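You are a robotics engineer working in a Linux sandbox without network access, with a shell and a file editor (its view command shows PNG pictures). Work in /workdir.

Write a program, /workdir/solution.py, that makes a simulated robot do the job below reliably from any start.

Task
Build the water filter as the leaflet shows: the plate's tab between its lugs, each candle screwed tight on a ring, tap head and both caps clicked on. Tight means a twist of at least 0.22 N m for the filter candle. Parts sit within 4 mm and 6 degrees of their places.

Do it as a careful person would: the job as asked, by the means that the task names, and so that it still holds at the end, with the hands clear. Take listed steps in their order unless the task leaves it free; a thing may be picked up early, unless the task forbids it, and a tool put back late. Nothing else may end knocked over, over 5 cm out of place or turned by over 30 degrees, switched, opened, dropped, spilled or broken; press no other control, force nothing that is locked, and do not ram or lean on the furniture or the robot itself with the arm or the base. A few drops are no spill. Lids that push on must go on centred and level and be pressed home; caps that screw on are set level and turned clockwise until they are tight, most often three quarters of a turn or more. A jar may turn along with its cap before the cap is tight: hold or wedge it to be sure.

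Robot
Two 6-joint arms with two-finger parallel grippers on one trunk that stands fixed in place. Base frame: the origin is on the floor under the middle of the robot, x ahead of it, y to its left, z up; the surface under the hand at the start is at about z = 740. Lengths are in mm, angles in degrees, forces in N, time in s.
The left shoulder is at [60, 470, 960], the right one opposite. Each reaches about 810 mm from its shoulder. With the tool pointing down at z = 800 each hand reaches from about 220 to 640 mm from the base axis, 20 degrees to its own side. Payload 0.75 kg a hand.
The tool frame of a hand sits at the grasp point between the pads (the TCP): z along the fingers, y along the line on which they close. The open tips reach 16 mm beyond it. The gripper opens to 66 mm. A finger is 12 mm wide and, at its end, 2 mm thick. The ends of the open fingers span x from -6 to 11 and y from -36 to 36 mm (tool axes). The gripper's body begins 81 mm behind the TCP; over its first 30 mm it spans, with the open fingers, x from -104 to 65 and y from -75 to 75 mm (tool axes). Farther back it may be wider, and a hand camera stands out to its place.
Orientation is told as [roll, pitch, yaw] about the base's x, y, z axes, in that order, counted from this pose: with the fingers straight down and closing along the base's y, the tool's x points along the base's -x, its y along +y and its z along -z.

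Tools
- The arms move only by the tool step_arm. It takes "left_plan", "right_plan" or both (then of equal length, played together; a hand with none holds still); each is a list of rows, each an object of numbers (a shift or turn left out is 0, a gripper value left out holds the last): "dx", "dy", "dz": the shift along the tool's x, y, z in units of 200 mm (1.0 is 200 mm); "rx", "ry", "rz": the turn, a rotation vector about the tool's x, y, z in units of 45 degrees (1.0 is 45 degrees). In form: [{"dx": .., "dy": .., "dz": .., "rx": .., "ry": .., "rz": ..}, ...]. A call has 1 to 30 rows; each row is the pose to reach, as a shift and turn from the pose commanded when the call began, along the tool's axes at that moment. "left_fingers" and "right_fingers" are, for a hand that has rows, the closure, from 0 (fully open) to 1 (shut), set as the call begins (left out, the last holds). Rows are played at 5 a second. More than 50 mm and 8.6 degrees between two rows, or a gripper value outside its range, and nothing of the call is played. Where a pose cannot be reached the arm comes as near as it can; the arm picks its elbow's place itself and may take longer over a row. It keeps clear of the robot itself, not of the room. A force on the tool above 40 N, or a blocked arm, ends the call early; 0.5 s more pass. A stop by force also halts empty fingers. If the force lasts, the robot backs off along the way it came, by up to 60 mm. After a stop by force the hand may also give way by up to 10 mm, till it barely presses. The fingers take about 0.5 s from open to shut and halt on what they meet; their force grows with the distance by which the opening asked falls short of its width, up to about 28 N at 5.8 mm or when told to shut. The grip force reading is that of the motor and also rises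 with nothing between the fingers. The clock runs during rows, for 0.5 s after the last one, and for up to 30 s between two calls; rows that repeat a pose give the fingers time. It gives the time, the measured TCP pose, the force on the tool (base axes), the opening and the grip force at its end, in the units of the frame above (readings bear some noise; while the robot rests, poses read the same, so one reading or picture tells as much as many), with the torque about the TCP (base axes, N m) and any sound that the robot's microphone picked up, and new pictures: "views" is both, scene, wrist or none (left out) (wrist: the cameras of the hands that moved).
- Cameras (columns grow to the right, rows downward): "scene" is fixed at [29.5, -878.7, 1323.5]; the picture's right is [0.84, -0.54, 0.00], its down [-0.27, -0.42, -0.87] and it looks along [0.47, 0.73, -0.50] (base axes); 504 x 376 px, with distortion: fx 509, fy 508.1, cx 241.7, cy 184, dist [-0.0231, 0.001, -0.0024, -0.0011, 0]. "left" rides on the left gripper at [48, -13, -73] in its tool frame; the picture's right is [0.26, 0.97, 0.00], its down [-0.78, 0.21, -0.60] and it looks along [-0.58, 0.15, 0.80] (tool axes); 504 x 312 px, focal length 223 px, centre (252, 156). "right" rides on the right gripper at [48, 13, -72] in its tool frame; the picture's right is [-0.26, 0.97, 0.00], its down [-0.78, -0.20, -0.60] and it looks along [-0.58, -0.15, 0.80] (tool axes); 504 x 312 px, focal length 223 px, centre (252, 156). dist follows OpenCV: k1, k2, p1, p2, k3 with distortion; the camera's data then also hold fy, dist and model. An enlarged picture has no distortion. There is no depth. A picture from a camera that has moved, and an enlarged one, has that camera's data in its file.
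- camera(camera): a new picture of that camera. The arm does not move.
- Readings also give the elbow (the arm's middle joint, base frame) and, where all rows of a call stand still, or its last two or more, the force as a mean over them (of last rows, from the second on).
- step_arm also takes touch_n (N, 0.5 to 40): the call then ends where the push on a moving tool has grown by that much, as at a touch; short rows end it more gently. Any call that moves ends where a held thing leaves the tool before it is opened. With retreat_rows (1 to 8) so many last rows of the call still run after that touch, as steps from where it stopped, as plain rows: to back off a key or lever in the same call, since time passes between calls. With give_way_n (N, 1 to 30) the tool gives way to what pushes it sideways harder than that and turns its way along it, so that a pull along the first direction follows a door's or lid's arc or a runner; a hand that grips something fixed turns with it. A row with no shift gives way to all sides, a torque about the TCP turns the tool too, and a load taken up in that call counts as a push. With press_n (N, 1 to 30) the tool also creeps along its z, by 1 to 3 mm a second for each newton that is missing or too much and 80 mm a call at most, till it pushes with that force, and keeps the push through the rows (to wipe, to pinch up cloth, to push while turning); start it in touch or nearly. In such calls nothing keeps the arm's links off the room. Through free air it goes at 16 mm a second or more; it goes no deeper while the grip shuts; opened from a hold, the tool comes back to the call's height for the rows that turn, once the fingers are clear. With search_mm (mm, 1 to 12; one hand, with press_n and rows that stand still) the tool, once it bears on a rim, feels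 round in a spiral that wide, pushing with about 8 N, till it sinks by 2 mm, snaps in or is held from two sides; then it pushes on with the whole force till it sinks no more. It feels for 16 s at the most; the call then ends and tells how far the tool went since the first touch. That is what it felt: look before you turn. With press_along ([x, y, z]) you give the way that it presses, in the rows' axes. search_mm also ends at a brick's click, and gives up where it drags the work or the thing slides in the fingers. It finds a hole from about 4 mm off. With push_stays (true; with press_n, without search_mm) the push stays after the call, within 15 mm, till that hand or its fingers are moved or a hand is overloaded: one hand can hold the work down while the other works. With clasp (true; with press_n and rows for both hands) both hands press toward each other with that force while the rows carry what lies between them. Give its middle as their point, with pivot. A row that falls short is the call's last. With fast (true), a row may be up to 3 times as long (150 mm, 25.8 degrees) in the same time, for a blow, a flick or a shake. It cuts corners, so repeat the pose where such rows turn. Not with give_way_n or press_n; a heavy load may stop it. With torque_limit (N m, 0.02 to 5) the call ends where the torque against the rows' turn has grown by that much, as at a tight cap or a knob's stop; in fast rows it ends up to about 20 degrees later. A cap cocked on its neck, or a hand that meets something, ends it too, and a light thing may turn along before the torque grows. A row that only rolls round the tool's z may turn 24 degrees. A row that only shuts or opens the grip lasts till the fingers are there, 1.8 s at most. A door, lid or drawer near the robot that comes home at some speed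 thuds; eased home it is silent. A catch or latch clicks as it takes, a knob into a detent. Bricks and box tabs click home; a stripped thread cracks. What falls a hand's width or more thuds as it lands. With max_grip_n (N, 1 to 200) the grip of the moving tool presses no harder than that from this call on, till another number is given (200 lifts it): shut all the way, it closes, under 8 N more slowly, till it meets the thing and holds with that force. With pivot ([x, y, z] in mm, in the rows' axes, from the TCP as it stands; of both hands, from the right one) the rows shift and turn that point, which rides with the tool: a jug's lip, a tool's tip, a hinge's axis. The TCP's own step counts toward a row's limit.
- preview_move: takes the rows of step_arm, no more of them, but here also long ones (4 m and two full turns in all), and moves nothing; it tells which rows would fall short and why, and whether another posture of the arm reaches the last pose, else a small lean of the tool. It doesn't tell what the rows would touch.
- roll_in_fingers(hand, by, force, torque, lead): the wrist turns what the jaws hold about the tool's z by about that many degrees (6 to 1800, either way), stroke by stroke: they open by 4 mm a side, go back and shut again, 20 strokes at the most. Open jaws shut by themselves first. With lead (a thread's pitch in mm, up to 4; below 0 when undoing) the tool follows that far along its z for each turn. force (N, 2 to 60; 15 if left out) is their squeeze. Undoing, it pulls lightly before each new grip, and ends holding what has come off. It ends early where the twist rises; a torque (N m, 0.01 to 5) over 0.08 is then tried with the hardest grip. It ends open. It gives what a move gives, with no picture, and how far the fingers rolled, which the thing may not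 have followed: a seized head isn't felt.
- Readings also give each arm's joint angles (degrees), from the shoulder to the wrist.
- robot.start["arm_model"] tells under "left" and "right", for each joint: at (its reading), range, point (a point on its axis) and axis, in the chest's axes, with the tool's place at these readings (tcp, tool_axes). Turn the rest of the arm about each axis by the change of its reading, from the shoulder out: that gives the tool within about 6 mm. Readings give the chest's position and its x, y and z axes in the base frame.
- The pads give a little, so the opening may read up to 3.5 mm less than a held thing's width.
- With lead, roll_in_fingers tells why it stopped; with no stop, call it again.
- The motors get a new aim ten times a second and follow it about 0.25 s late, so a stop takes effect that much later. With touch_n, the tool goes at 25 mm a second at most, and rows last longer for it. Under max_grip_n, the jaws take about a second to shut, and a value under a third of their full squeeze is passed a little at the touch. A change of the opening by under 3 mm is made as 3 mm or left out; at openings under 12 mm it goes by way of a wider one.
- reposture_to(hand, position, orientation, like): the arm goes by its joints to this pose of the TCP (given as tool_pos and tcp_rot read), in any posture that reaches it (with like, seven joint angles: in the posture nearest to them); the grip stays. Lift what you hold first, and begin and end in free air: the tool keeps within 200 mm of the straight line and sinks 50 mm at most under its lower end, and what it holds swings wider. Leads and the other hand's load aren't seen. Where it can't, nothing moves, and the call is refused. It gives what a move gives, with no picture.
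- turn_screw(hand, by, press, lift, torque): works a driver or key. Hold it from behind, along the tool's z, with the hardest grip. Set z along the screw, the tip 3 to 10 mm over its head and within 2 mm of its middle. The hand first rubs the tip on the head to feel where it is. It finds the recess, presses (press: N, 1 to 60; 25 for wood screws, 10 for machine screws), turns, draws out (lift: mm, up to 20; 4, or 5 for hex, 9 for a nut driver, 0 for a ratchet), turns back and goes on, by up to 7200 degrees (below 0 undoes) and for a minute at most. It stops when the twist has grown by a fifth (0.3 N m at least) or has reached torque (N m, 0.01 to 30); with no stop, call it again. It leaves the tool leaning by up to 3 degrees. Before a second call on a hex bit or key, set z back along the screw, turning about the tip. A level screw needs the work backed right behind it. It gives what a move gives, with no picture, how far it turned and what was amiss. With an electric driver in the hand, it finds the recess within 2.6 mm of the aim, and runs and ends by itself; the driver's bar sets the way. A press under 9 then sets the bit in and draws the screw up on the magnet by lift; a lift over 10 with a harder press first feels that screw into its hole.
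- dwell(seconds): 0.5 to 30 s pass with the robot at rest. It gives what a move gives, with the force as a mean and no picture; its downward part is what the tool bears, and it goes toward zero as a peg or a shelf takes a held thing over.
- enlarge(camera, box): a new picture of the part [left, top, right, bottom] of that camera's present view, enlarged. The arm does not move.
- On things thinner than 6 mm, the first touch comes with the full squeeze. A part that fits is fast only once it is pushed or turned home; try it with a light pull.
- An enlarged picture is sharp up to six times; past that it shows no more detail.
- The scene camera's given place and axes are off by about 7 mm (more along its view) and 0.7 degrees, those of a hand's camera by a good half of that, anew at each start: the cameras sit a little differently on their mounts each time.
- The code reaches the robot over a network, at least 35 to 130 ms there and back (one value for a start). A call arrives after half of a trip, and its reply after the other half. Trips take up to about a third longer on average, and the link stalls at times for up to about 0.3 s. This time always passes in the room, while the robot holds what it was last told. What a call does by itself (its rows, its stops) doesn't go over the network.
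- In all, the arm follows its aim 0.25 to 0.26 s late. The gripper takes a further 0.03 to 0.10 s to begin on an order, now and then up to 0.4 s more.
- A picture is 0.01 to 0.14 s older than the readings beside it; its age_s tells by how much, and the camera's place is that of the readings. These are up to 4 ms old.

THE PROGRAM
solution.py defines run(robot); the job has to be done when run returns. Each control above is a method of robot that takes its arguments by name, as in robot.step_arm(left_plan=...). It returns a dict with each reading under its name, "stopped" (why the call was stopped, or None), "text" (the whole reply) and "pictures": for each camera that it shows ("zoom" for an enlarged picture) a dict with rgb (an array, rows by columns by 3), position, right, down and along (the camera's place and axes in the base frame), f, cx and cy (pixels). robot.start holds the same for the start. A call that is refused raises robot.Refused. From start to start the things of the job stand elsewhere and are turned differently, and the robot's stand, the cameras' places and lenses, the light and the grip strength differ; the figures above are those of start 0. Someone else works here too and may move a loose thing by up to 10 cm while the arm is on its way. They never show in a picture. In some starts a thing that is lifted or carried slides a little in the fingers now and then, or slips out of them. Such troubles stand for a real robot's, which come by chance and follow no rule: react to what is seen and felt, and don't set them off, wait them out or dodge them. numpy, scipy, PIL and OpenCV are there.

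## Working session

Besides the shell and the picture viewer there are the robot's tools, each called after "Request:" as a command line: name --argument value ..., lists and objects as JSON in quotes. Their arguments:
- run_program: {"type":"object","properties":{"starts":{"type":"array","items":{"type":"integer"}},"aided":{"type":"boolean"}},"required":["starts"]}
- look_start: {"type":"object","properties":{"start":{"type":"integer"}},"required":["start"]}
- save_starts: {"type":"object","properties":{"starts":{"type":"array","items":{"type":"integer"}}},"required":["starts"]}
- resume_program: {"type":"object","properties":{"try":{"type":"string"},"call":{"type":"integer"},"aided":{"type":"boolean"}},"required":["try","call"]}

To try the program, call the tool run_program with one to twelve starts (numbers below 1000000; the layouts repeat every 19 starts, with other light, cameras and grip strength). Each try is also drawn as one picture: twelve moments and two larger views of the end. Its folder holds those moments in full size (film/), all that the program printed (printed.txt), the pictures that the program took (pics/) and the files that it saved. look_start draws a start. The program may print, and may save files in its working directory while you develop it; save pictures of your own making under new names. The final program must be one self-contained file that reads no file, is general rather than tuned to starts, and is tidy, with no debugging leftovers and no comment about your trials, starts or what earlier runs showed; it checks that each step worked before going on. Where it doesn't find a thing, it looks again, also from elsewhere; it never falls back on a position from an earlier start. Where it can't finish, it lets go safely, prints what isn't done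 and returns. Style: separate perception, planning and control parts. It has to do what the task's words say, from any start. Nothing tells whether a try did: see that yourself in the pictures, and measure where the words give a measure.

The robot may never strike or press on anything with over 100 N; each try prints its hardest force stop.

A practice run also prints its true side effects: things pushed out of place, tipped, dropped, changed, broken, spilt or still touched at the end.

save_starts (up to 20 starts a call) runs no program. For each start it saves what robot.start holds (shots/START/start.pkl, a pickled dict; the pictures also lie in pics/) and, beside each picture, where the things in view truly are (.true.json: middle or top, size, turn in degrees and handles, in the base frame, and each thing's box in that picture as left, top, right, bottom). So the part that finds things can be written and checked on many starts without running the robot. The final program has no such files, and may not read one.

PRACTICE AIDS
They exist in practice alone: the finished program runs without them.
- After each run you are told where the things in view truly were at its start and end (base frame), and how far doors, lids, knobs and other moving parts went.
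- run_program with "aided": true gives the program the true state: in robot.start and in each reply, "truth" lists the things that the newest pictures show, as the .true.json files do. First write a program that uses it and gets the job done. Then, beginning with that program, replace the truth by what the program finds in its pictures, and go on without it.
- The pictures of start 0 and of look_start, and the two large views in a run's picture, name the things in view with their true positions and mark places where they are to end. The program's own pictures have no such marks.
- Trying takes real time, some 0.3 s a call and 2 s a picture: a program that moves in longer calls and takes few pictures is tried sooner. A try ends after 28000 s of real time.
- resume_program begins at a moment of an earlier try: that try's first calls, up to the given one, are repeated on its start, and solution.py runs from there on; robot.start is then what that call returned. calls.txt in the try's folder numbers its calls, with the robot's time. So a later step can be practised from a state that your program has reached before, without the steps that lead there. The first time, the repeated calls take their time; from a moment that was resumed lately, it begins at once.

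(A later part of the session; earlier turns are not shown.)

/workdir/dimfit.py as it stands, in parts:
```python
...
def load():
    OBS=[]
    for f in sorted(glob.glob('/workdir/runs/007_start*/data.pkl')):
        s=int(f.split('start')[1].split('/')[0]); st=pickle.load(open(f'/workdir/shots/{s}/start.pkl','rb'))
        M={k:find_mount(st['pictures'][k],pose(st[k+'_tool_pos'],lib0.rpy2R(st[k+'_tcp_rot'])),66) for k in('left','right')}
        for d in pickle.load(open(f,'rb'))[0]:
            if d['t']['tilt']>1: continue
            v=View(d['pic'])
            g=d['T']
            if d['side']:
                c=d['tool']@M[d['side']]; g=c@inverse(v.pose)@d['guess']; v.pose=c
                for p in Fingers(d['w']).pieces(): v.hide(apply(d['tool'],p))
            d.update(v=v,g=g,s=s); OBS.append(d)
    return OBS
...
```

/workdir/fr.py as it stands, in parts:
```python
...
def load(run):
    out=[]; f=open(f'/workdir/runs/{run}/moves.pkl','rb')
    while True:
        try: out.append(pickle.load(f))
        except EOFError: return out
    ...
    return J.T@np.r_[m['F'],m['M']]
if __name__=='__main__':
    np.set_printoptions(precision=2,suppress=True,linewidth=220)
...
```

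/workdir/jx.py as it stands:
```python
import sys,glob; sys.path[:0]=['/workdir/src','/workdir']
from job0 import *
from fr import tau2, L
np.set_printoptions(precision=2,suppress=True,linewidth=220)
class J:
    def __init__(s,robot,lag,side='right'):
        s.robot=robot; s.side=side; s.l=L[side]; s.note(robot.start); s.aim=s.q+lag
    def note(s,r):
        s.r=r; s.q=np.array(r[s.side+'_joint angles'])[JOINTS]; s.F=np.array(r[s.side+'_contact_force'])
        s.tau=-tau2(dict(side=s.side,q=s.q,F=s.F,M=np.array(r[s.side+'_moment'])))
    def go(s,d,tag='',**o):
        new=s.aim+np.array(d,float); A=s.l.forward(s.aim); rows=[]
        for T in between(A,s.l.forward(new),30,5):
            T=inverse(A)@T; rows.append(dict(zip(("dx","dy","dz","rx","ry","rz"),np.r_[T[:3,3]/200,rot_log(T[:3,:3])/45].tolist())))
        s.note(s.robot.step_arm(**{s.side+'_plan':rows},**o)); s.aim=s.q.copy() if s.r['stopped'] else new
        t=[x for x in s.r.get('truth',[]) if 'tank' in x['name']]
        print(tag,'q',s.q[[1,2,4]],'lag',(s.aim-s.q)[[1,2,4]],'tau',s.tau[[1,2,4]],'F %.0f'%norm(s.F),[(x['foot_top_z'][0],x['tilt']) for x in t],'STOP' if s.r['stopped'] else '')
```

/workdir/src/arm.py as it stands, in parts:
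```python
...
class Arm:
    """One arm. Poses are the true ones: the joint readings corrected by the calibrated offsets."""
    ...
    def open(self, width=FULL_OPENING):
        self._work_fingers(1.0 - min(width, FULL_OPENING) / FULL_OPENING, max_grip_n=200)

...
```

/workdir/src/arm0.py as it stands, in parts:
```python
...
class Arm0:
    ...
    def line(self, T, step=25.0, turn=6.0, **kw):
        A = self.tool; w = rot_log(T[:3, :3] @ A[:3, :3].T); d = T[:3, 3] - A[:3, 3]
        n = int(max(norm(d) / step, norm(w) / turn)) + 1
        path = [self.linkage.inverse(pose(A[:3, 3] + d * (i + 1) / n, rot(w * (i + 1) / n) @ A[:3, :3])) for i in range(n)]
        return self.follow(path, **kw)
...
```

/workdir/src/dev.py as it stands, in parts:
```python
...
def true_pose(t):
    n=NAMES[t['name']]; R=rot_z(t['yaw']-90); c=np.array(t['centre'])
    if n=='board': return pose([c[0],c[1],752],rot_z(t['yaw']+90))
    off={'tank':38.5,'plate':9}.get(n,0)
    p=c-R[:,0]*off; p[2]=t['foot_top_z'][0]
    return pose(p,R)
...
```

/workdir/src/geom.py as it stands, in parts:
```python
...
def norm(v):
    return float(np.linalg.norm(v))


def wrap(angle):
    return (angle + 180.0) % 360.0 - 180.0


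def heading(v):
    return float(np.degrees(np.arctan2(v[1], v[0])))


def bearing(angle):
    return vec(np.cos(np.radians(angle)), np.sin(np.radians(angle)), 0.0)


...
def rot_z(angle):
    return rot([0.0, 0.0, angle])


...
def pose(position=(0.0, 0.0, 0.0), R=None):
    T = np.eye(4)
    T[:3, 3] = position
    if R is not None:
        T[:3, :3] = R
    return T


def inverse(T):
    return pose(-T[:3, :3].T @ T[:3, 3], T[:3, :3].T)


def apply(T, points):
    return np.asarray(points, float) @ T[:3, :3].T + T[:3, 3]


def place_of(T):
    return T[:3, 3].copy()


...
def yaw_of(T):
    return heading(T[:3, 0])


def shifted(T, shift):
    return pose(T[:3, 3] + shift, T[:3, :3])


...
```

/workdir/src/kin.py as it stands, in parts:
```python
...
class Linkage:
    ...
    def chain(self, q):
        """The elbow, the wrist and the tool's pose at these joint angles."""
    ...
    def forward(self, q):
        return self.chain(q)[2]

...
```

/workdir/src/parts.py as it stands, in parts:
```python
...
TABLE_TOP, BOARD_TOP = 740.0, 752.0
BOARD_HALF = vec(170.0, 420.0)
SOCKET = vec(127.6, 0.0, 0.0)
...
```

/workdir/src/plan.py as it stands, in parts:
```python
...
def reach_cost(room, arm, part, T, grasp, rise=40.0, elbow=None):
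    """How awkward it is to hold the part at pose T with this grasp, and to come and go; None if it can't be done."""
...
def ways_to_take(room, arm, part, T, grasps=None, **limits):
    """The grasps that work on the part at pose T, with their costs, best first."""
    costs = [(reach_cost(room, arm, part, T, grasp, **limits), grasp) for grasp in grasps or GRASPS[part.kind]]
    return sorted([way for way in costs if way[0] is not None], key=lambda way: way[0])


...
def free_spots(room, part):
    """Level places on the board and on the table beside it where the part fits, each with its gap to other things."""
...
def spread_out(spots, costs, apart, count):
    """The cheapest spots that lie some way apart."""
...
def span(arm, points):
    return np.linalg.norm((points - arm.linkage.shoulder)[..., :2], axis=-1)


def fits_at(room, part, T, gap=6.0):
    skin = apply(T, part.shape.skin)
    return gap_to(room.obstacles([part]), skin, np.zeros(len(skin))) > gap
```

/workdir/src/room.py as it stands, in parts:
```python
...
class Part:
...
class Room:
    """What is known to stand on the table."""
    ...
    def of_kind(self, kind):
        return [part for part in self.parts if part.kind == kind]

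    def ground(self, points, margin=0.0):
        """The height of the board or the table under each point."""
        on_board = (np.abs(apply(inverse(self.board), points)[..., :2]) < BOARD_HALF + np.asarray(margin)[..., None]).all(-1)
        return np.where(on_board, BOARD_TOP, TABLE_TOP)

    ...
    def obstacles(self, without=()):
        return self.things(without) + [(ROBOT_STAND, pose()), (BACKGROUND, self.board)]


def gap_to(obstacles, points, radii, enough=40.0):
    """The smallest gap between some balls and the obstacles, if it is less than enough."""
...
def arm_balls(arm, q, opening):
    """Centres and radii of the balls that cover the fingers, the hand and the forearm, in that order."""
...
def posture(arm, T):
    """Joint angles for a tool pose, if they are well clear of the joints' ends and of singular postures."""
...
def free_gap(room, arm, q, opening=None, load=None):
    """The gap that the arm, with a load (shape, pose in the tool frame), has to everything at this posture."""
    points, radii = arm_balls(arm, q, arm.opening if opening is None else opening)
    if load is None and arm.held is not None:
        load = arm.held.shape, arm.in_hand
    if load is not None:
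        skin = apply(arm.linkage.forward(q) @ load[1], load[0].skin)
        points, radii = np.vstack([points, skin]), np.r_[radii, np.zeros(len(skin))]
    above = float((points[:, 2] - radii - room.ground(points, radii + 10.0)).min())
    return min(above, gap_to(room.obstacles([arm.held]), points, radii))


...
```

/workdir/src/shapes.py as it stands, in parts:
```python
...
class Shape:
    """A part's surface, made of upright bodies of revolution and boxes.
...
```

Request:
resume_program --try "018_start13" --call 63 --aided true

```text
start 13: the program ran to its end; ended at 167 s after 7 calls; force stops 0; side effects: wfilter tank is still touched; wfilter tank does not stay where it was left; picture: runs/021_start13/film.png
truly, at the start (base frame, mm): filter tank middle [468.0, -68.0, 848.0], turned -91.0 degrees; candle plate middle [511.0, 136.0, 780.0], turned -91.0 degrees; sealing ring middle [379.0, -182.0, 762.0], turned -91.0 degrees; sealing ring middle [378.0, -252.0, 762.0], turned -91.0 degrees; sealing ring middle [377.0, -322.0, 762.0], turned -91.0 degrees; filter barrel middle [531.0, -261.0, 819.0], turned -87.0 degrees; filter lid middle [362.0, 264.0, 766.0], turned -91.0 degrees; strainer cup middle [499.0, 323.0, 773.0], turned -55.0 degrees; filter candle middle [550.0, -440.0, 803.0], turned -91.0 degrees; filter candle middle [455.0, -438.0, 803.0], turned -91.0 degrees; filter candle middle [360.0, -437.0, 803.0], turned -91.0 degrees; dust cap middle [325.0, 119.0, 760.0], turned -91.0 degrees; tap head middle [328.0, 29.0, 766.0], turned -91.0 degrees; vent cap middle [289.0, -221.0, 761.0], turned 57.0 degrees; black work board middle [436.0, -68.0, 754.0], turned -91.0 degrees
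truly, at the end (base frame, mm): filter tank middle [463.0, -79.0, 885.0], turned -94.0 degrees; candle plate middle [511.0, 136.0, 780.0], turned -91.0 degrees; sealing ring middle [378.0, -252.0, 762.0], turned -91.0 degrees; sealing ring middle [377.0, -322.0, 762.0], turned -91.0 degrees; filter barrel middle [531.0, -261.0, 819.0], turned -87.0 degrees; filter lid middle [362.0, 264.0, 766.0], turned -91.0 degrees; strainer cup middle [499.0, 323.0, 773.0], turned -55.0 degrees; filter candle middle [550.0, -440.0, 803.0], turned -91.0 degrees; filter candle middle [455.0, -438.0, 803.0], turned -91.0 degrees; filter candle middle [360.0, -437.0, 803.0], turned -91.0 degrees; dust cap middle [325.0, 119.0, 760.0], turned -91.0 degrees; tap head middle [328.0, 29.0, 766.0], turned -91.0 degrees; vent cap middle [289.0, -221.0, 761.0], turned 57.0 degrees; black work board middle [436.0, -68.0, 754.0], turned -91.0 degrees; water filter leaflet middle [767.0, 123.0, 873.0], turned -86.0 degrees; enamel tumbler middle [545.0, 635.0, 778.0], turned -90.0 degrees
 q [35.5 59.6 77.2] lag [-2.6  -1.24 -0.04] tau [-4.65 -4.72 -0.07] F 21 [(776.0, 4)] 
 q [35.5 59.1 78.1] lag [-3.6  -1.04 -0.14] tau [-6.99 -4.74  0.03] F 16 [(778.0, 4)] 
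 q [35.5 58.9 78.9] lag [-4.6  -1.14 -0.14] tau [-9.5  -5.15 -0.09] F 18 [(777.0, 5)] 
 q [35.5 58.8 79.7] lag [-5.6  -1.34 -0.14] tau [-11.57  -5.34   0.02] F 21 [(776.0, 5)] 
 q [35.4 58.6 80.6] lag [-6.5  -1.44 -0.24] tau [-14.82  -5.82  -0.  ] F 29 [(776.0, 6)] 
 q [35.4 58.1 81.4] lag [-7.5  -1.24 -0.24] tau [-17.52  -6.08  -0.  ] F 38 [(777.0, 6)] 
 q [35.6 58.  81.5] lag [0. 0. 0.] tau [-1.96 -1.21 -0.14] F 4 [(775.0, 6)] STOP
```

```bash
cd /workdir; cat >> jx.py <<'E'
    def to(s,T,lead=(0,0,0,0,0,0),tag='',**o):
        s.go(s.l.inverse(T)+np.array(lead,float)-s.aim,tag,**o)
    @property
    def T(s): return s.l.forward(s.q)
E
cat > solution.py <<'E'
import sys; sys.path[:0]=['/workdir']
from jx import *
def run(robot):
    j=J(robot,vec(0.25,-0.5,-0.64,-0.12,-0.04,-0.04)); T0=j.T
    def test(T):
        t=[x for x in j.r['truth'] if 'tank' in x['name']][0]; c=place_of(true_pose(t)); print('TEST r',norm(c[:2]-[60,-470]),c)
        j.to(j.T,[0,-2.5,-7,0,7,0],views='wrist')
        for k in range(3): j.go([0,-1.6,0,0,1,0],views='wrist')
        j.to(shifted(j.T,UP*(T0[2,3]-j.T[2,3])),[0,0,0,0,0,0],views='wrist')
    for k in range(1,8):
        j.to(shifted(T0,vec(-20*k,0,0)),[0,-2.5,.3,0,-.5,0],'drag',views='wrist')
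        if k in (3,7): test(j.T)
E
```

```text
(no output)
```

Request:
resume_program --try "018_start13" --call 63 --aided true

```text
start 13: the program ran to its end; ended at 178 s after 17 calls; force stops 0; side effects: wfilter tank is still touched; picture: runs/022_start13/film.png
truly, at the start (base frame, mm): filter tank middle [468.0, -68.0, 848.0], turned -91.0 degrees; candle plate middle [511.0, 136.0, 780.0], turned -91.0 degrees; sealing ring middle [379.0, -182.0, 762.0], turned -91.0 degrees; sealing ring middle [378.0, -252.0, 762.0], turned -91.0 degrees; sealing ring middle [377.0, -322.0, 762.0], turned -91.0 degrees; filter barrel middle [531.0, -261.0, 819.0], turned -87.0 degrees; filter lid middle [362.0, 264.0, 766.0], turned -91.0 degrees; strainer cup middle [499.0, 323.0, 773.0], turned -55.0 degrees; filter candle middle [550.0, -440.0, 803.0], turned -91.0 degrees; filter candle middle [455.0, -438.0, 803.0], turned -91.0 degrees; filter candle middle [360.0, -437.0, 803.0], turned -91.0 degrees; dust cap middle [325.0, 119.0, 760.0], turned -91.0 degrees; tap head middle [328.0, 29.0, 766.0], turned -91.0 degrees; vent cap middle [289.0, -221.0, 761.0], turned 57.0 degrees; black work board middle [436.0, -68.0, 754.0], turned -91.0 degrees
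truly, at the end (base frame, mm): filter tank middle [339.0, -66.0, 848.0], turned -99.0 degrees; candle plate middle [511.0, 136.0, 780.0], turned -91.0 degrees; sealing ring middle [380.0, -175.0, 765.0], turned -83.0 degrees; sealing ring middle [378.0, -252.0, 762.0], turned -91.0 degrees; sealing ring middle [377.0, -322.0, 762.0], turned -91.0 degrees; filter barrel middle [531.0, -261.0, 819.0], turned -87.0 degrees; filter lid middle [362.0, 264.0, 766.0], turned -91.0 degrees; strainer cup middle [499.0, 323.0, 773.0], turned -55.0 degrees; filter candle middle [550.0, -440.0, 803.0], turned -91.0 degrees; filter candle middle [455.0, -438.0, 803.0], turned -91.0 degrees; filter candle middle [360.0, -437.0, 803.0], turned -91.0 degrees; dust cap middle [325.0, 119.0, 760.0], turned -91.0 degrees; tap head middle [328.0, 29.0, 766.0], turned -91.0 degrees; black work board middle [436.0, -68.0, 754.0], turned -91.0 degrees; enamel tumbler middle [545.0, 635.0, 778.0], turned -90.0 degrees
drag q [32.1 72.8 65.4] lag [-2.51  0.26  0.12] tau [-3.19  2.42 -0.62] F 27 [(752.0, 0)] 
drag q [29.2 77.9 63.7] lag [-2.65  0.35 -0.03] tau [-4.01  1.51 -0.54] F 23 [(752.0, 0)] 
drag q [26.3 82.6 62.2] lag [-2.58  0.38 -0.11] tau [-2.92  2.49 -0.82] F 23 [(752.0, 0)] 
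TEST r 562.34197643152 [459.29 -74.02 752.  ]
 q [26.3 77.1 69.4] lag [-2.5 -1.5 -0.2] tau [-4.74 -4.97 -0.1 ] F 18 [(765.0, 5)] 
 q [26.3 77.  70.3] lag [-4.1 -1.4 -0.1] tau [-8.6  -5.31 -0.05] F 18 [(763.0, 5)] 
 q [25.  76.4 71.9] lag [-4.4 -0.8 -0.7] tau [-9.11 -4.49 -0.37] F 18 [(779.0, 5)] 
 q [23.2 76.4 72.8] lag [-4.2 -0.8 -0.6] tau [-9.09 -3.76 -0.3 ] F 18 [(796.0, 4)] 
 q [26.1 82.9 64.1] lag [-0.05  0.16 -0.6 ] tau [ 4.45  2.64 -0.2 ] F 9 [(752.0, 0)] 
drag q [23.8 86.8 61.4] lag [-2.73  0.53 -0.66] tau [-3.5   2.12 -0.87] F 22 [(752.0, 0)] 
drag q [21.4 90.6 60.5] lag [-2.83  0.74 -0.9 ] tau [-3.5   2.34 -0.69] F 23 [(752.0, 0)] 
drag q [19.  94.2 59.6] lag [-2.79  0.85 -0.94] tau [-3.64  2.01 -0.65] F 21 [(752.0, 0)] 
drag q [16.7 97.8 58.7] lag [-2.72  0.68 -0.81] tau [-3.8   2.05 -0.82] F 21 [(752.0, 0)] 
TEST r 509.30122331580924 [375.29 -70.02 752.  ]
 q [16.7 92.3 65.7] lag [-2.5 -1.5 -0. ] tau [-5.03 -5.19 -0.17] F 18 [(765.0, 5)] 
 q [16.5 91.8 66.7] lag [-3.9 -1.  -0. ] tau [-7.85 -3.71 -0.22] F 17 [(767.0, 5)] 
 q [15.  91.8 67.7] lag [-4. -1. -0.] tau [-7.9  -4.64 -0.11] F 18 [(781.0, 5)] 
 q [13.4 91.7 68.9] lag [-4.  -0.9 -0.2] tau [-7.61 -5.04 -0.15] F 18 [(793.0, 4)] 
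 q [17.1 97.1 60.6] lag [-0.16  0.58 -0.93] tau [ 4.41  2.8  -0.25] F 10 [(752.0, 0)]
```

```bash
cd /workdir
ls shots/0; python3 -c "
import json,glob
for s in (0,7,2):
  f=glob.glob(f'shots/{s}/pics/*scene*true.json')[0]
  t=json.load(open(f))
  t=t if isinstance(t,list) else t['things']
  for x in t:
    if x.get('tilt',0)>3 or 'tap' in x['name']: print(s,{k:v for k,v in x.items() if k!='box'})
"
```

```text
pics
start.pkl
0 {'name': 'strainer cup', 'centre': [581.0, 346.0, 768.0], 'size': [56.0, 53.0, 42.0], 'yaw': 53.0, 'tilt': 25, 'foot_top_z': [733.0, 803.0]}
0 {'name': 'filter candle', 'centre': [589.0, -439.0, 776.0], 'size': [49.0, 49.0, 103.0], 'yaw': 11.0, 'tilt': 90, 'foot_top_z': [745.0, 807.0]}
0 {'name': 'filter candle', 'centre': [505.0, -441.0, 776.0], 'size': [49.0, 49.0, 103.0], 'yaw': -34.0, 'tilt': 90, 'foot_top_z': [742.0, 809.0]}
0 {'name': 'filter candle', 'centre': [400.0, -433.0, 776.0], 'size': [49.0, 49.0, 103.0], 'yaw': 108.0, 'tilt': 90, 'foot_top_z': [743.0, 809.0]}
0 {'name': 'tap head', 'centre': [338.0, -4.0, 766.0], 'size': [29.0, 29.0, 28.0], 'yaw': -88.0, 'tilt': 0, 'foot_top_z': [752.0, 780.0]}
7 {'name': 'strainer cup', 'centre': [681.0, 495.0, 765.0], 'size': [56.0, 53.0, 42.0], 'yaw': -177.0, 'tilt': 81, 'foot_top_z': [724.0, 806.0]}
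7 {'name': 'filter candle', 'centre': [692.0, -305.0, 776.0], 'size': [49.0, 49.0, 103.0], 'yaw': 57.0, 'tilt': 90, 'foot_top_z': [751.0, 801.0]}
7 {'name': 'tap head', 'centre': [442.0, 124.0, 766.0], 'size': [29.0, 29.0, 28.0], 'yaw': -88.0, 'tilt': 0, 'foot_top_z': [752.0, 780.0]}
2 {'name': 'filter lid', 'centre': [475.0, 521.0, 765.0], 'size': [170.0, 170.0, 29.0], 'yaw': 71.0, 'tilt': 8, 'foot_top_z': [735.0, 796.0]}
2 {'name': 'filter candle', 'centre': [699.0, -288.0, 776.0], 'size': [49.0, 49.0, 103.0], 'yaw': -162.0, 'tilt': 90, 'foot_top_z': [751.0, 801.0]}
2 {'name': 'tap head', 'centre': [442.0, 187.0, 766.0], 'size': [29.0, 29.0, 28.0], 'yaw': -89.0, 'tilt': 0, 'foot_top_z': [752.0, 780.0]}
```

```bash
cd /workdir; cat > src/haul.py <<'E'
from plan import *

# =============================================================================
# Planning: moving the tank, which is more than a shoulder can raise at a long reach
# =============================================================================

SHOULDER_LIMIT = 11.0
LEAST_ELBOW = 37.0


class Haul:
    """Ways for one arm to move the tank upright with one grasp.

    A state holds the waist, shoulder and elbow angles and the tank's turn relative to the waist.
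    """

    def __init__(self, room, arm, tank, grasp):
        self.room, self.arm, self.tank, self.grasp = room, arm, tank, grasp
        self.in_hand = inverse(grasp.pose)

    def state(self, T):
        q = posture(self.arm, T @ self.grasp.pose)
        return None if q is None else np.r_[q[:3], wrap(yaw_of(T) - self.arm.linkage.mirror * q[0])]

    def joints(self, state):
        linkage = self.arm.linkage
        R = rot_z(state[3] + linkage.mirror * state[0]) @ self.grasp.pose[:3, :3]
        return posture(self.arm, pose(linkage.chain(np.r_[state[:3], 0, 0, 0])[1] + R[:, 2] * linkage.hand, R))

    def burden(self, q):
        """The torque (N m) that the arm and the tank put on the shoulder."""
        elbow, wrist, tool = self.arm.linkage.chain(q)
        points = np.array([elbow, wrist, place_of(tool), place_of(tool @ self.in_hand)]) - self.arm.linkage.shoulder
        return points @ bearing(heading(points[1])) @ [7.4, 7.6, 3.3, 8.4] / 1000.0

    def leg(self, a, b, gap):
        """The joint path of a straight line between two states, or None if it is blocked or too heavy."""
        count = int(np.abs((b - a) / [2.5, 3.0, 4.0, 7.0]).max()) + 1
        path = [self.joints(state) for state in np.linspace(a, b, count + 1)[1:]]
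        if any(q is None or q[2] < LEAST_ELBOW for q in path) or np.abs(np.diff(path, axis=0)).max(initial=0) > 30.0:
            return None
        if b[1] < a[1] and max(map(self.burden, path)) > SHOULDER_LIMIT:
            return None
        for q in path[::-1]:
            if free_gap(self.room, self.arm, q, 4.0, (self.tank, self.in_hand)) < gap:
                return None
        return path

    def ways_up(self, T):
        """Legs that lift the tank off pose T with the elbow, swing it round the wrist and raise the shoulder."""
        start = self.state(T)
        swings = sorted(((lift, swing, waist) for lift in (9, 13, 18, 24) for swing in range(-120, 121, 15) for waist in (0, -7, 7)),
                        key=lambda s: 2 * abs(s[0] - 13) + abs(s[1]) + 2 * abs(s[2]))
        lifts = {}
        for lift, swing, waist in swings if start is not None else ():
            a = start - [0, 0, lift, 0]
            b = a + [waist, 0, 0, swing]
            q = self.joints(b)
            if q is not None and self.burden(q) < SHOULDER_LIMIT:
                if lift not in lifts:
                    lifts[lift] = self.leg(start, a, 3.0)
                swung = lifts[lift] and self.leg(a, b, 24.0)
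                c = b - [0, 7, 0, 0]
                raised = swung and self.leg(b, c, 24.0)
                if raised:
                    yield [lifts[lift], swung, raised], c

    def way_down(self, c, T):
        """Legs from a raised state to just above pose T."""
        end = self.state(shifted(T, UP * 40.0))
        if end is None:
            return None
        end[3] = c[3] + wrap(end[3] - c[3])
        for first, last in ((0, 0), (7, 7), (12, 14), (18, 20), (18, 30), (25, 38)):
            a, b = c - [0, first, 0, 0], end - [0, last, 0, 0]
            across = self.leg(a, b, 30.0)
            legs = across and [self.leg(c, a, 24.0), across, self.leg(b, end, 12.0)]
            if legs and all(legs):
                return legs
        return None


def drag_target(room, arm, tank):
    """The pose nearest to the arm's shoulder to which the tank can slide in a straight line."""
    others, best = room.obstacles([tank]), tank.pose
    for way in range(0, 360, 8):
        for length in np.arange(10.0, 130.0, 10.0):
            T = shifted(tank.pose, bearing(way) * length)
            skin = apply(T, tank.shape.skin)
            if span(arm, place_of(T)) > span(arm, place_of(tank.pose)) or span(arm, place_of(T)) < 500.0 \
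                    or (room.ground(place_of(T), -60.0) != room.ground(place_of(tank.pose))) \
                    or gap_to(others, skin, np.zeros(len(skin))) < 14.0:
                break
            best = min(best, T, key=lambda X: span(arm, place_of(X)))
    return best


def plan_haul(room, arm, tank, goals):
    """A grasp, a pose to drag the tank to, the legs through the air and the goal they end at; or None."""
    dragged = drag_target(room, arm, tank)
    ways = []
    for cost, grasp in ways_to_take(room, arm, tank, tank.pose, rise=0.0, elbow=42.0):
        there = reach_cost(room, arm, tank, dragged, grasp, 50.0, LEAST_ELBOW)
        if there is not None:
            haul = Haul(room, arm, tank, grasp)
            ways.append((cost + there + 6.0 * max(0.0, haul.burden(posture(arm, dragged @ grasp.pose)) - SHOULDER_LIMIT), haul))
    for _, haul in sorted(ways, key=lambda way: way[0])[:14]:
        ends = [(reach_cost(room, arm, tank, T, haul.grasp, 50.0, 50.0), cost, T) for cost, T in goals]
        ends = sorted([end for end in ends if end[0] is not None], key=lambda end: end[0] + end[1])
        for (up, raised), _ in zip(haul.ways_up(dragged) if ends else (), range(3)):
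            for _, _, T in ends[:4]:
                down = haul.way_down(raised, T)
                if down:
                    return haul.grasp, dragged, up + down, T
    return None


def building_sites(room, arm, tank):
    """Poses for the tank on the table beside the board, within easy reach of the arm, each with a cost."""
    spots, gaps = free_spots(room, tank)
    costs = np.abs(span(arm, spots) - 390.0) / 6.0 - gaps / 8.0 + 200.0 * (spots[:, 2] > TABLE_TOP)
    costs += np.maximum(0.0, apply(inverse(room.board), spots)[:, 1] + 600.0) / 8.0
    sites = []
    for k in spread_out(spots, costs, 40.0, 2):
        for yaw in range(0, 360, 15):
            T = pose(spots[k], rot_z(yaw))
            socket = apply(T, SOCKET)
            over_table = apply(inverse(room.board), socket)[0] > -BOARD_HALF[0] - 20.0
            if over_table and fits_at(room, tank, T, 20.0) and room.ground(apply(T, tank.shape.hull), 15.0).max() == TABLE_TOP:
                sites.append((costs[k] + abs(span(arm, socket) - 380.0) / 15.0, T))
    return sites


def halfway_sites(room, arm, tank):
    """Poses for the tank on the board that are nearer to the arm's shoulder, each with a cost."""
    spots, gaps = free_spots(room, tank)
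    inside = room.ground(spots, -40.0) > TABLE_TOP
    costs = span(arm, spots) / 4.0 - np.minimum(gaps, 25.0) + 1000.0 * (~inside | (span(arm, spots) < span(arm, tank.centre) - 260.0))
    poses = [(costs[k], pose(spots[k], rot_z(yaw))) for k in spread_out(spots, costs, 15.0, 3) for yaw in range(0, 360, 15)]
    return [(cost, T) for cost, T in poses if cost < 1000.0 and fits_at(room, tank, T, 10.0)]
E
python3 - <<'E'
s=open('/workdir/src/room.py').read()
s=s.replace('''    """The gap that the arm, with a load (shape, pose in the tool frame), has to everything at this posture."""
    points, radii = arm_balls(arm, q, arm.opening if opening is None else opening)
    if load is None and arm.held is not None:
        load = arm.held.shape, arm.in_hand
    if load is not None:
        skin = apply(arm.linkage.forward(q) @ load[1], load[0].skin)
        points, radii = np.vstack([points, skin]), np.r_[radii, np.zeros(len(skin))]
    above = float((points[:, 2] - radii - room.ground(points, radii + 10.0)).min())
    return min(above, gap_to(room.obstacles([arm.held]), points, radii))''','''    """The gap that the arm, with a load (part, pose in the tool frame), has to everything at this posture."""
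    points, radii = arm_balls(arm, q, arm.opening if opening is None else opening)
    part, in_hand = load or (arm.held, arm.in_hand)
    if part is not None:
        skin = apply(arm.linkage.forward(q) @ in_hand, part.shape.skin)
        points, radii = np.vstack([points, skin]), np.r_[radii, np.zeros(len(skin))]
    above = float((points[:, 2] - radii - room.ground(points, radii + 10.0)).min())
    return min(above, gap_to(room.obstacles([part]), points, radii))''')
open('/workdir/src/room.py','w').write(s)
E
cat > t_haul.py <<'E'
import sys; sys.path[:0]=['/workdir/src']
from haul import *; from dev import *
import glob
class R: pass
def world(s):
    r=R(); r.start=pickle.load(open(f'/workdir/shots/{s}/start.pkl','rb'))
    t=json.load(open(glob.glob(f'/workdir/shots/{s}/pics/*scene*true.json')[0])); t=t if isinstance(t,list) else t['things']
    room=Room(true_pose([x for x in t if 'board' in x['name']][0]))
    for x in t:
        if x['name'] in NAMES and 'board' not in x['name']:
            T=true_pose(x); T[2,3]=max(T[2,3],752); room.parts.append(Part(NAMES[x['name']],T))
    for y in (-116,-186,-256): room.fixtures.append((Shape([("",(0,0),[(7,0),(7,16),(0,16)])]),room.board@pose([-54,y,0])))
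    room.fixtures.append((Shape([("",(0,0),[(20,0),(20,13),(0,13)])]),room.board@pose([-111,94,0])))
    return room,Arm(r,'left'),Arm(r,'right')
if __name__=='__main__':
  for s in map(int,sys.argv[1:]):
    room,L,Rr=world(s); tank=room.of_kind('tank')[0]; t0=time.time()
    for k in range(3):
        arm=Rr; p=plan_haul(room,Rr,tank,building_sites(room,Rr,tank))
        if not p: arm=L; p=plan_haul(room,L,tank,halfway_sites(room,Rr,tank))
        if not p: print(s,'NONE',span(Rr,tank.centre),span(L,tank.centre),len(halfway_sites(room,Rr,tank)),'%.1f s'%(time.time()-t0)); break
        g,d,legs,T=p; rel=lambda T:apply(inverse(room.board),place_of(T))[:2].round()
        print(s,arm.side,'tilt',g.tilt,'r %.0f>%.0f'%(span(arm,tank.centre),span(arm,place_of(d))),rel(d),'q',posture(arm,tank.pose@g.pose).round(),'swung',legs[1][-1].round(),'to',rel(T),'yaw %.0f'%yaw_of(T),'%.1f s'%(time.time()-t0))
        tank.pose=T
        if arm is Rr: break
E
python3 t_haul.py 0 1 2 3 4 5 6 7 8 9 > /tmp/a.txt & python3 t_haul.py 10 11 12 13 14 15 16 17 18 > /tmp/b.txt; wait; cat /tmp/a.txt /tmp/b.txt
```

```text
0 right tilt 0 r 596>525 [-19.  -3.] q [37. 36. 65.  0. 79. 75.] swung [43. 22. 76.  0. 82. 81.] to [-130. -640.] yaw 60 0.8 s
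1 right tilt -30 r 656>587 [-19.  -5.] q [  46.   42.   59.  -29.   68. -106.] swung [ 61.  29.  73. -26.  92. -60.] to [-100. -630.] yaw 75 1.8 s
2 left tilt -30 r 676>599 [-20.   8.] q [  35.   45.   55.  -24.   61. -126.] swung [ 40.  28.  70. -24.  99. -54.] to [-130.  -30.] yaw -150 0.6 s
2 left tilt 0 r 547>547 [-130.  -30.] q [46. 26. 82. -0. 72. 76.] swung [39. 26. 69. -0. 85. 16.] to [-130.  -30.] yaw -165 5.0 s
2 left tilt 0 r 547>547 [-130.  -30.] q [ 51.  26.  82.  -0.  72. -74.] swung [ 51.  26.  69.  -0.  85. -14.] to [-130.  -30.] yaw -150 10.0 s
3 right tilt 52 r 697>643 [-30.   4.] q [ 52.  42.  68. -50.  34.  67.] swung [ 69.  32.  72. -45. 102. 119.] to [  20. -640.] yaw 90 1.4 s
4 right tilt 35 r 693>621 [-19.  -5.] q [ 36.  48.  49. -18.  52.  32.] swung [ 41.  31.  67.  35.  75. -82.] to [-130. -600.] yaw 60 2.1 s
5 right tilt 25 r 670>609 [-10.  -6.] q [ 41.  47.  49. -18.  66.  46.] swung [ 47.  32.  51.  24.  89. -72.] to [ -80. -620.] yaw 75 3.1 s
6 left tilt 0 r 581>541 [-8. 30.] q [ 47.  33.  71.  -0.  76. -76.] swung [ 47.  25.  66.  -0.  89. -31.] to [10.  0.] yaw -15 4.0 s
6 left tilt 0 r 575>545 [-13.  20.] q [44. 31. 74. -0. 75. 79.] swung [ 51.  25.  65.  -0.  89. 154.] to [10.  0.] yaw -15 9.2 s
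6 left tilt 0 r 575>545 [-13.  20.] q [44. 31. 74. -0. 75. 79.] swung [ 51.  25.  65.  -0.  89. 154.] to [10.  0.] yaw -15 14.4 s
7 left tilt 52 r 712>639 [-19.  10.] q [ 38.  45.  62. -45.  34.  59.] swung [ 44.  31.  69. -43. 110. 122.] to [-0. 10.] yaw -165 0.7 s
7 right tilt 52 r 713>686 [-29.   1.] q [ 41.  47.  57. -11.  24.  14.] swung [  35.   41.   56.   48.  103. -110.] to [-130. -640.] yaw 90 1.6 s
8 right tilt -30 r 640>582 [-9. -6.] q [  49.   37.   68.  -29.   62. -110.] swung [ 63.  27.  73. -28.  92. -67.] to [ -30. -620.] yaw 75 1.3 s
9 right tilt 35 r 683>621 [-19.  -1.] q [ 45.  46.  54. -16.  49.  29.] swung [ 52.  31.  55.  34.  85. -77.] to [ -40. -600.] yaw -120 4.1 s
10 left tilt -30 r 687>610 [-20.   6.] q [  35.   48.   49.  -23.   63. -129.] swung [ 40.  30.  67. -19. 106. -41.] to [-10.  10.] yaw 180 0.6 s
10 left tilt -30 r 616>606 [-29.   3.] q [  39.   32.   78.  -28.   53. -117.] swung [ 41.  30.  68. -24. 100. -54.] to [-10.  10.] yaw 180 1.3 s
10 left tilt -30 r 616>606 [-29.   3.] q [  39.   32.   78.  -28.   53. -117.] swung [ 41.  30.  68. -24. 100. -54.] to [-10.  10.] yaw 180 2.0 s
11 right tilt 25 r 671>607 [-20.  -3.] q [ 44.  48.  47. -14.  65.  36.] swung [ 51.  32.  51.  25.  93. -79.] to [ -50. -610.] yaw -120 5.1 s
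12 right tilt 35 r 691>622 [-19.  -3.] q [ 40.  47.  51. -20.  52.  37.] swung [ 40.  31.  66.  35.  81. -91.] to [-110. -620.] yaw 75 1.9 s
13 right tilt 0 r 600>536 [-29.   6.] q [ 43.  36.  64.   0.  79. -86.] swung [ 52.  24.  77.   0.  79. -62.] to [ -60. -640.] yaw 60 1.2 s
14 right tilt 15 r 629>565 [-19.  -5.] q [ 43.  41.  57. -11.  71.  44.] swung [ 43.  27.  73.   7.  67. -28.] to [ -40. -630.] yaw 75 1.1 s
15 left tilt 15 r 622>548 [-20.  10.] q [ 35.  39.  61. -12.  70.  51.] swung [41. 24. 74.  2. 67. -7.] to [10.  0.] yaw 180 1.1 s
15 left tilt 0 r 577>547 [-13.  19.] q [ 41.  31.  73.  -0.  75. -89.] swung [ 41.  26.  70.  -0.  84. -29.] to [-10.  10.] yaw -150 3.5 s
15 left tilt 0 r 556>546 [-6. 29.] q [ 43.  28.  80.  -0.  73. -77.] swung [ 41.  26.  70.  -0.  84. -19.] to [-10.  10.] yaw -150 6.2 s
16 left tilt -30 r 645>564 [-30.   4.] q [  39.   37.   68.  -26.   56. -122.] swung [ 46.  22.  80. -31.  76. -89.] to [10.  0.] yaw -165 1.0 s
16 left tilt 0 r 598>566 [-30.   1.] q [39. 36. 65. -0. 79. 84.] swung [ 42.  29.  64.  -0.  87. -18.] to [10.  0.] yaw -165 3.8 s
16 left tilt 0 r 598>566 [-30.   1.] q [39. 36. 65. -0. 79. 84.] swung [ 42.  29.  64.  -0.  87. -18.] to [10.  0.] yaw -165 6.5 s
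17 right tilt 35 r 682>621 [-20.  -3.] q [ 46.  45.  55. -18.  49.  32.] swung [ 53.  31.  56.  34.  84. -75.] to [ -40. -640.] yaw -120 3.8 s
18 right tilt 52 r 728>667 [-29.   1.] q [ 43.  50.  53. -26.  29.  33.] swung [ 51.  36.  55.  52.  94. -94.] to [ -30. -630.] yaw 90 1.1 s
```

```bash
cd /workdir; cat > t2.py <<'E'
from t_haul import *
def dbg(room,arm,tank,goals):
    dragged=drag_target(room,arm,tank); print('drag',span(arm,place_of(tank.pose)),span(arm,place_of(dragged)),'goals',sorted({round(yaw_of(T)) for c,T in goals}))
    ways=[]
    for cost, grasp in ways_to_take(room, arm, tank, tank.pose, rise=0.0, elbow=42.0):
        there = reach_cost(room, arm, tank, dragged, grasp, 50.0, LEAST_ELBOW)
        if there is not None:
            haul = Haul(room, arm, tank, grasp)
            ways.append((cost + there + 6.0 * max(0.0, haul.burden(posture(arm, dragged @ grasp.pose)) - SHOULDER_LIMIT), haul))
    print(len(ways))
    for c,haul in sorted(ways,key=lambda w:w[0])[:20]:
        ends=[T for cost,T in goals if reach_cost(room, arm, tank, T, haul.grasp, 50.0, 50.0) is not None]
        up=next(haul.ways_up(dragged),None)
        print('%.0f'%c,haul.grasp.tilt,posture(arm,dragged@haul.grasp.pose).round(),len(ends),up and up[1].round(), up and [bool(haul.way_down(up[1],T)) for T in ends[:6]])
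room,L,R=world(6); tank=room.of_kind('tank')[0]; dbg(room,R,tank,building_sites(room,R,tank))
room,L,R=world(2); tank=room.of_kind('tank')[0]; tank.pose=room.board@pose([-130,-28,0],rot_z(180)); dbg(room,R,tank,building_sites(room,R,tank))
E
python3 t2.py
```

```text
drag 672.3794628776517 642.3290672509942 goals [-165, -150, -135, -120, -105, -90, -75, -60, -45, -30, -15, 0, 15, 30, 45, 60, 75, 90, 105, 120, 135, 150, 165, 180]
64
29 -30 [ 54.  36.  69.  25.  54. 125.] 42 None None
29 -30 [  57.   37.   69.  -27.   57. -119.] 42 None None
30 -30 [ 51.  37.  68.  28.  60. 113.] 42 None None
30 -30 [  54.   36.   69.  -23.   52. -132.] 42 None None
31 -30 [  59.   38.   66.  -29.   64. -108.] 42 None None
31 -30 [ 56.  37.  69.  20.  50. 139.] 41 None None
34 -30 [ 49.  39.  64.  30.  68. 102.] 41 None None
34 -30 [  52.   37.   68.  -16.   48. -147.] 42 None None
35 -30 [ 61.  41.  62. -30.  71. -98.] 42 None None
36 -30 [ 58.  38.  67.  13.  47. 155.] 42 None None
40 25 [ 55.  39.  62.  19.  61. -49.] 41 None None
40 25 [ 55.  39.  62. -21.  63.  55.] 40 None None
40 -30 [  49.   39.   65.   -8.   47. -163.] 42 None None
41 25 [ 53.  40.  62. -17.  59.  42.] 40 None None
42 25 [ 57.  40.  61.  14.  58. -35.] 42 None None
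42 25 [ 53.  40.  62.  22.  65. -61.] 41 None None
43 25 [ 57.  40.  61. -23.  68.  67.] 40 None None
45 35 [ 55.  35.  72.  25.  44. -45.] 41 None None
45 35 [ 55.  35.  72. -29.  47.  53.] 40 None None
45 35 [ 52.  36.  72. -21.  42.  37.] 40 [52. 29. 48. 65.] [True, True, True, True, True, True]
drag 647.0714711181981 647.0714711181981 goals [-120, -105, -90, -75, -60, -45, -30, -15, 0, 15, 30, 45, 60, 75, 90, 105, 120]
52
28 -30 [  57.   38.   67.  -26.   56. -123.] 29 [57. 31. 58.  4.] [False, False, False, False, False, False]
29 -30 [  60.   39.   65.  -29.   63. -111.] 29 None None
29 -30 [  55.   38.   67.  -21.   51. -137.] 29 None None
31 -30 [  62.   41.   61.  -30.   70. -101.] 29 None None
34 -30 [  52.   38.   66.  -14.   48. -152.] 29 None None
37 -30 [ 64.  45.  55. -30.  78. -92.] 29 None None
37 -30 [48. 45. 54. 30. 79. 91.] 29 None None
38 25 [ 56.  40.  60. -20.  62.  51.] 26 None None
38 25 [ 54.  41.  59. -15.  59.  38.] 27 None None
39 25 [ 58.  41.  59. -23.  67.  63.] 26 None None
39 -15 [  55.   45.   51.  -13.   76. -123.] 29 None None
40 -30 [  50.   40.   62.   -6.   48. -168.] 28 None None
40 25 [ 52.  43.  56. -10.  58.  24.] 26 None None
41 -15 [  57.   45.   51.  -14.   79. -112.] 29 None None
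42 25 [ 60.  42.  57. -24.  73.  74.] 27 None None
42 15 [ 55.  45.  49. -12.  77.  56.] 26 None None
42 -15 [  54.   45.   50.  -11.   74. -135.] 29 None None
43 35 [ 55.  36.  71. -27.  46.  48.] 25 [62. 29. 62.  6.] [False, False, False, False, False, False]
43 35 [ 53.  37.  69. -18.  42.  32.] 26 [ 53.  30.  45. 248.] [False, False, False, False, False, True]
44 15 [ 57.  46.  49. -14.  79.  67.] 27 None None
```

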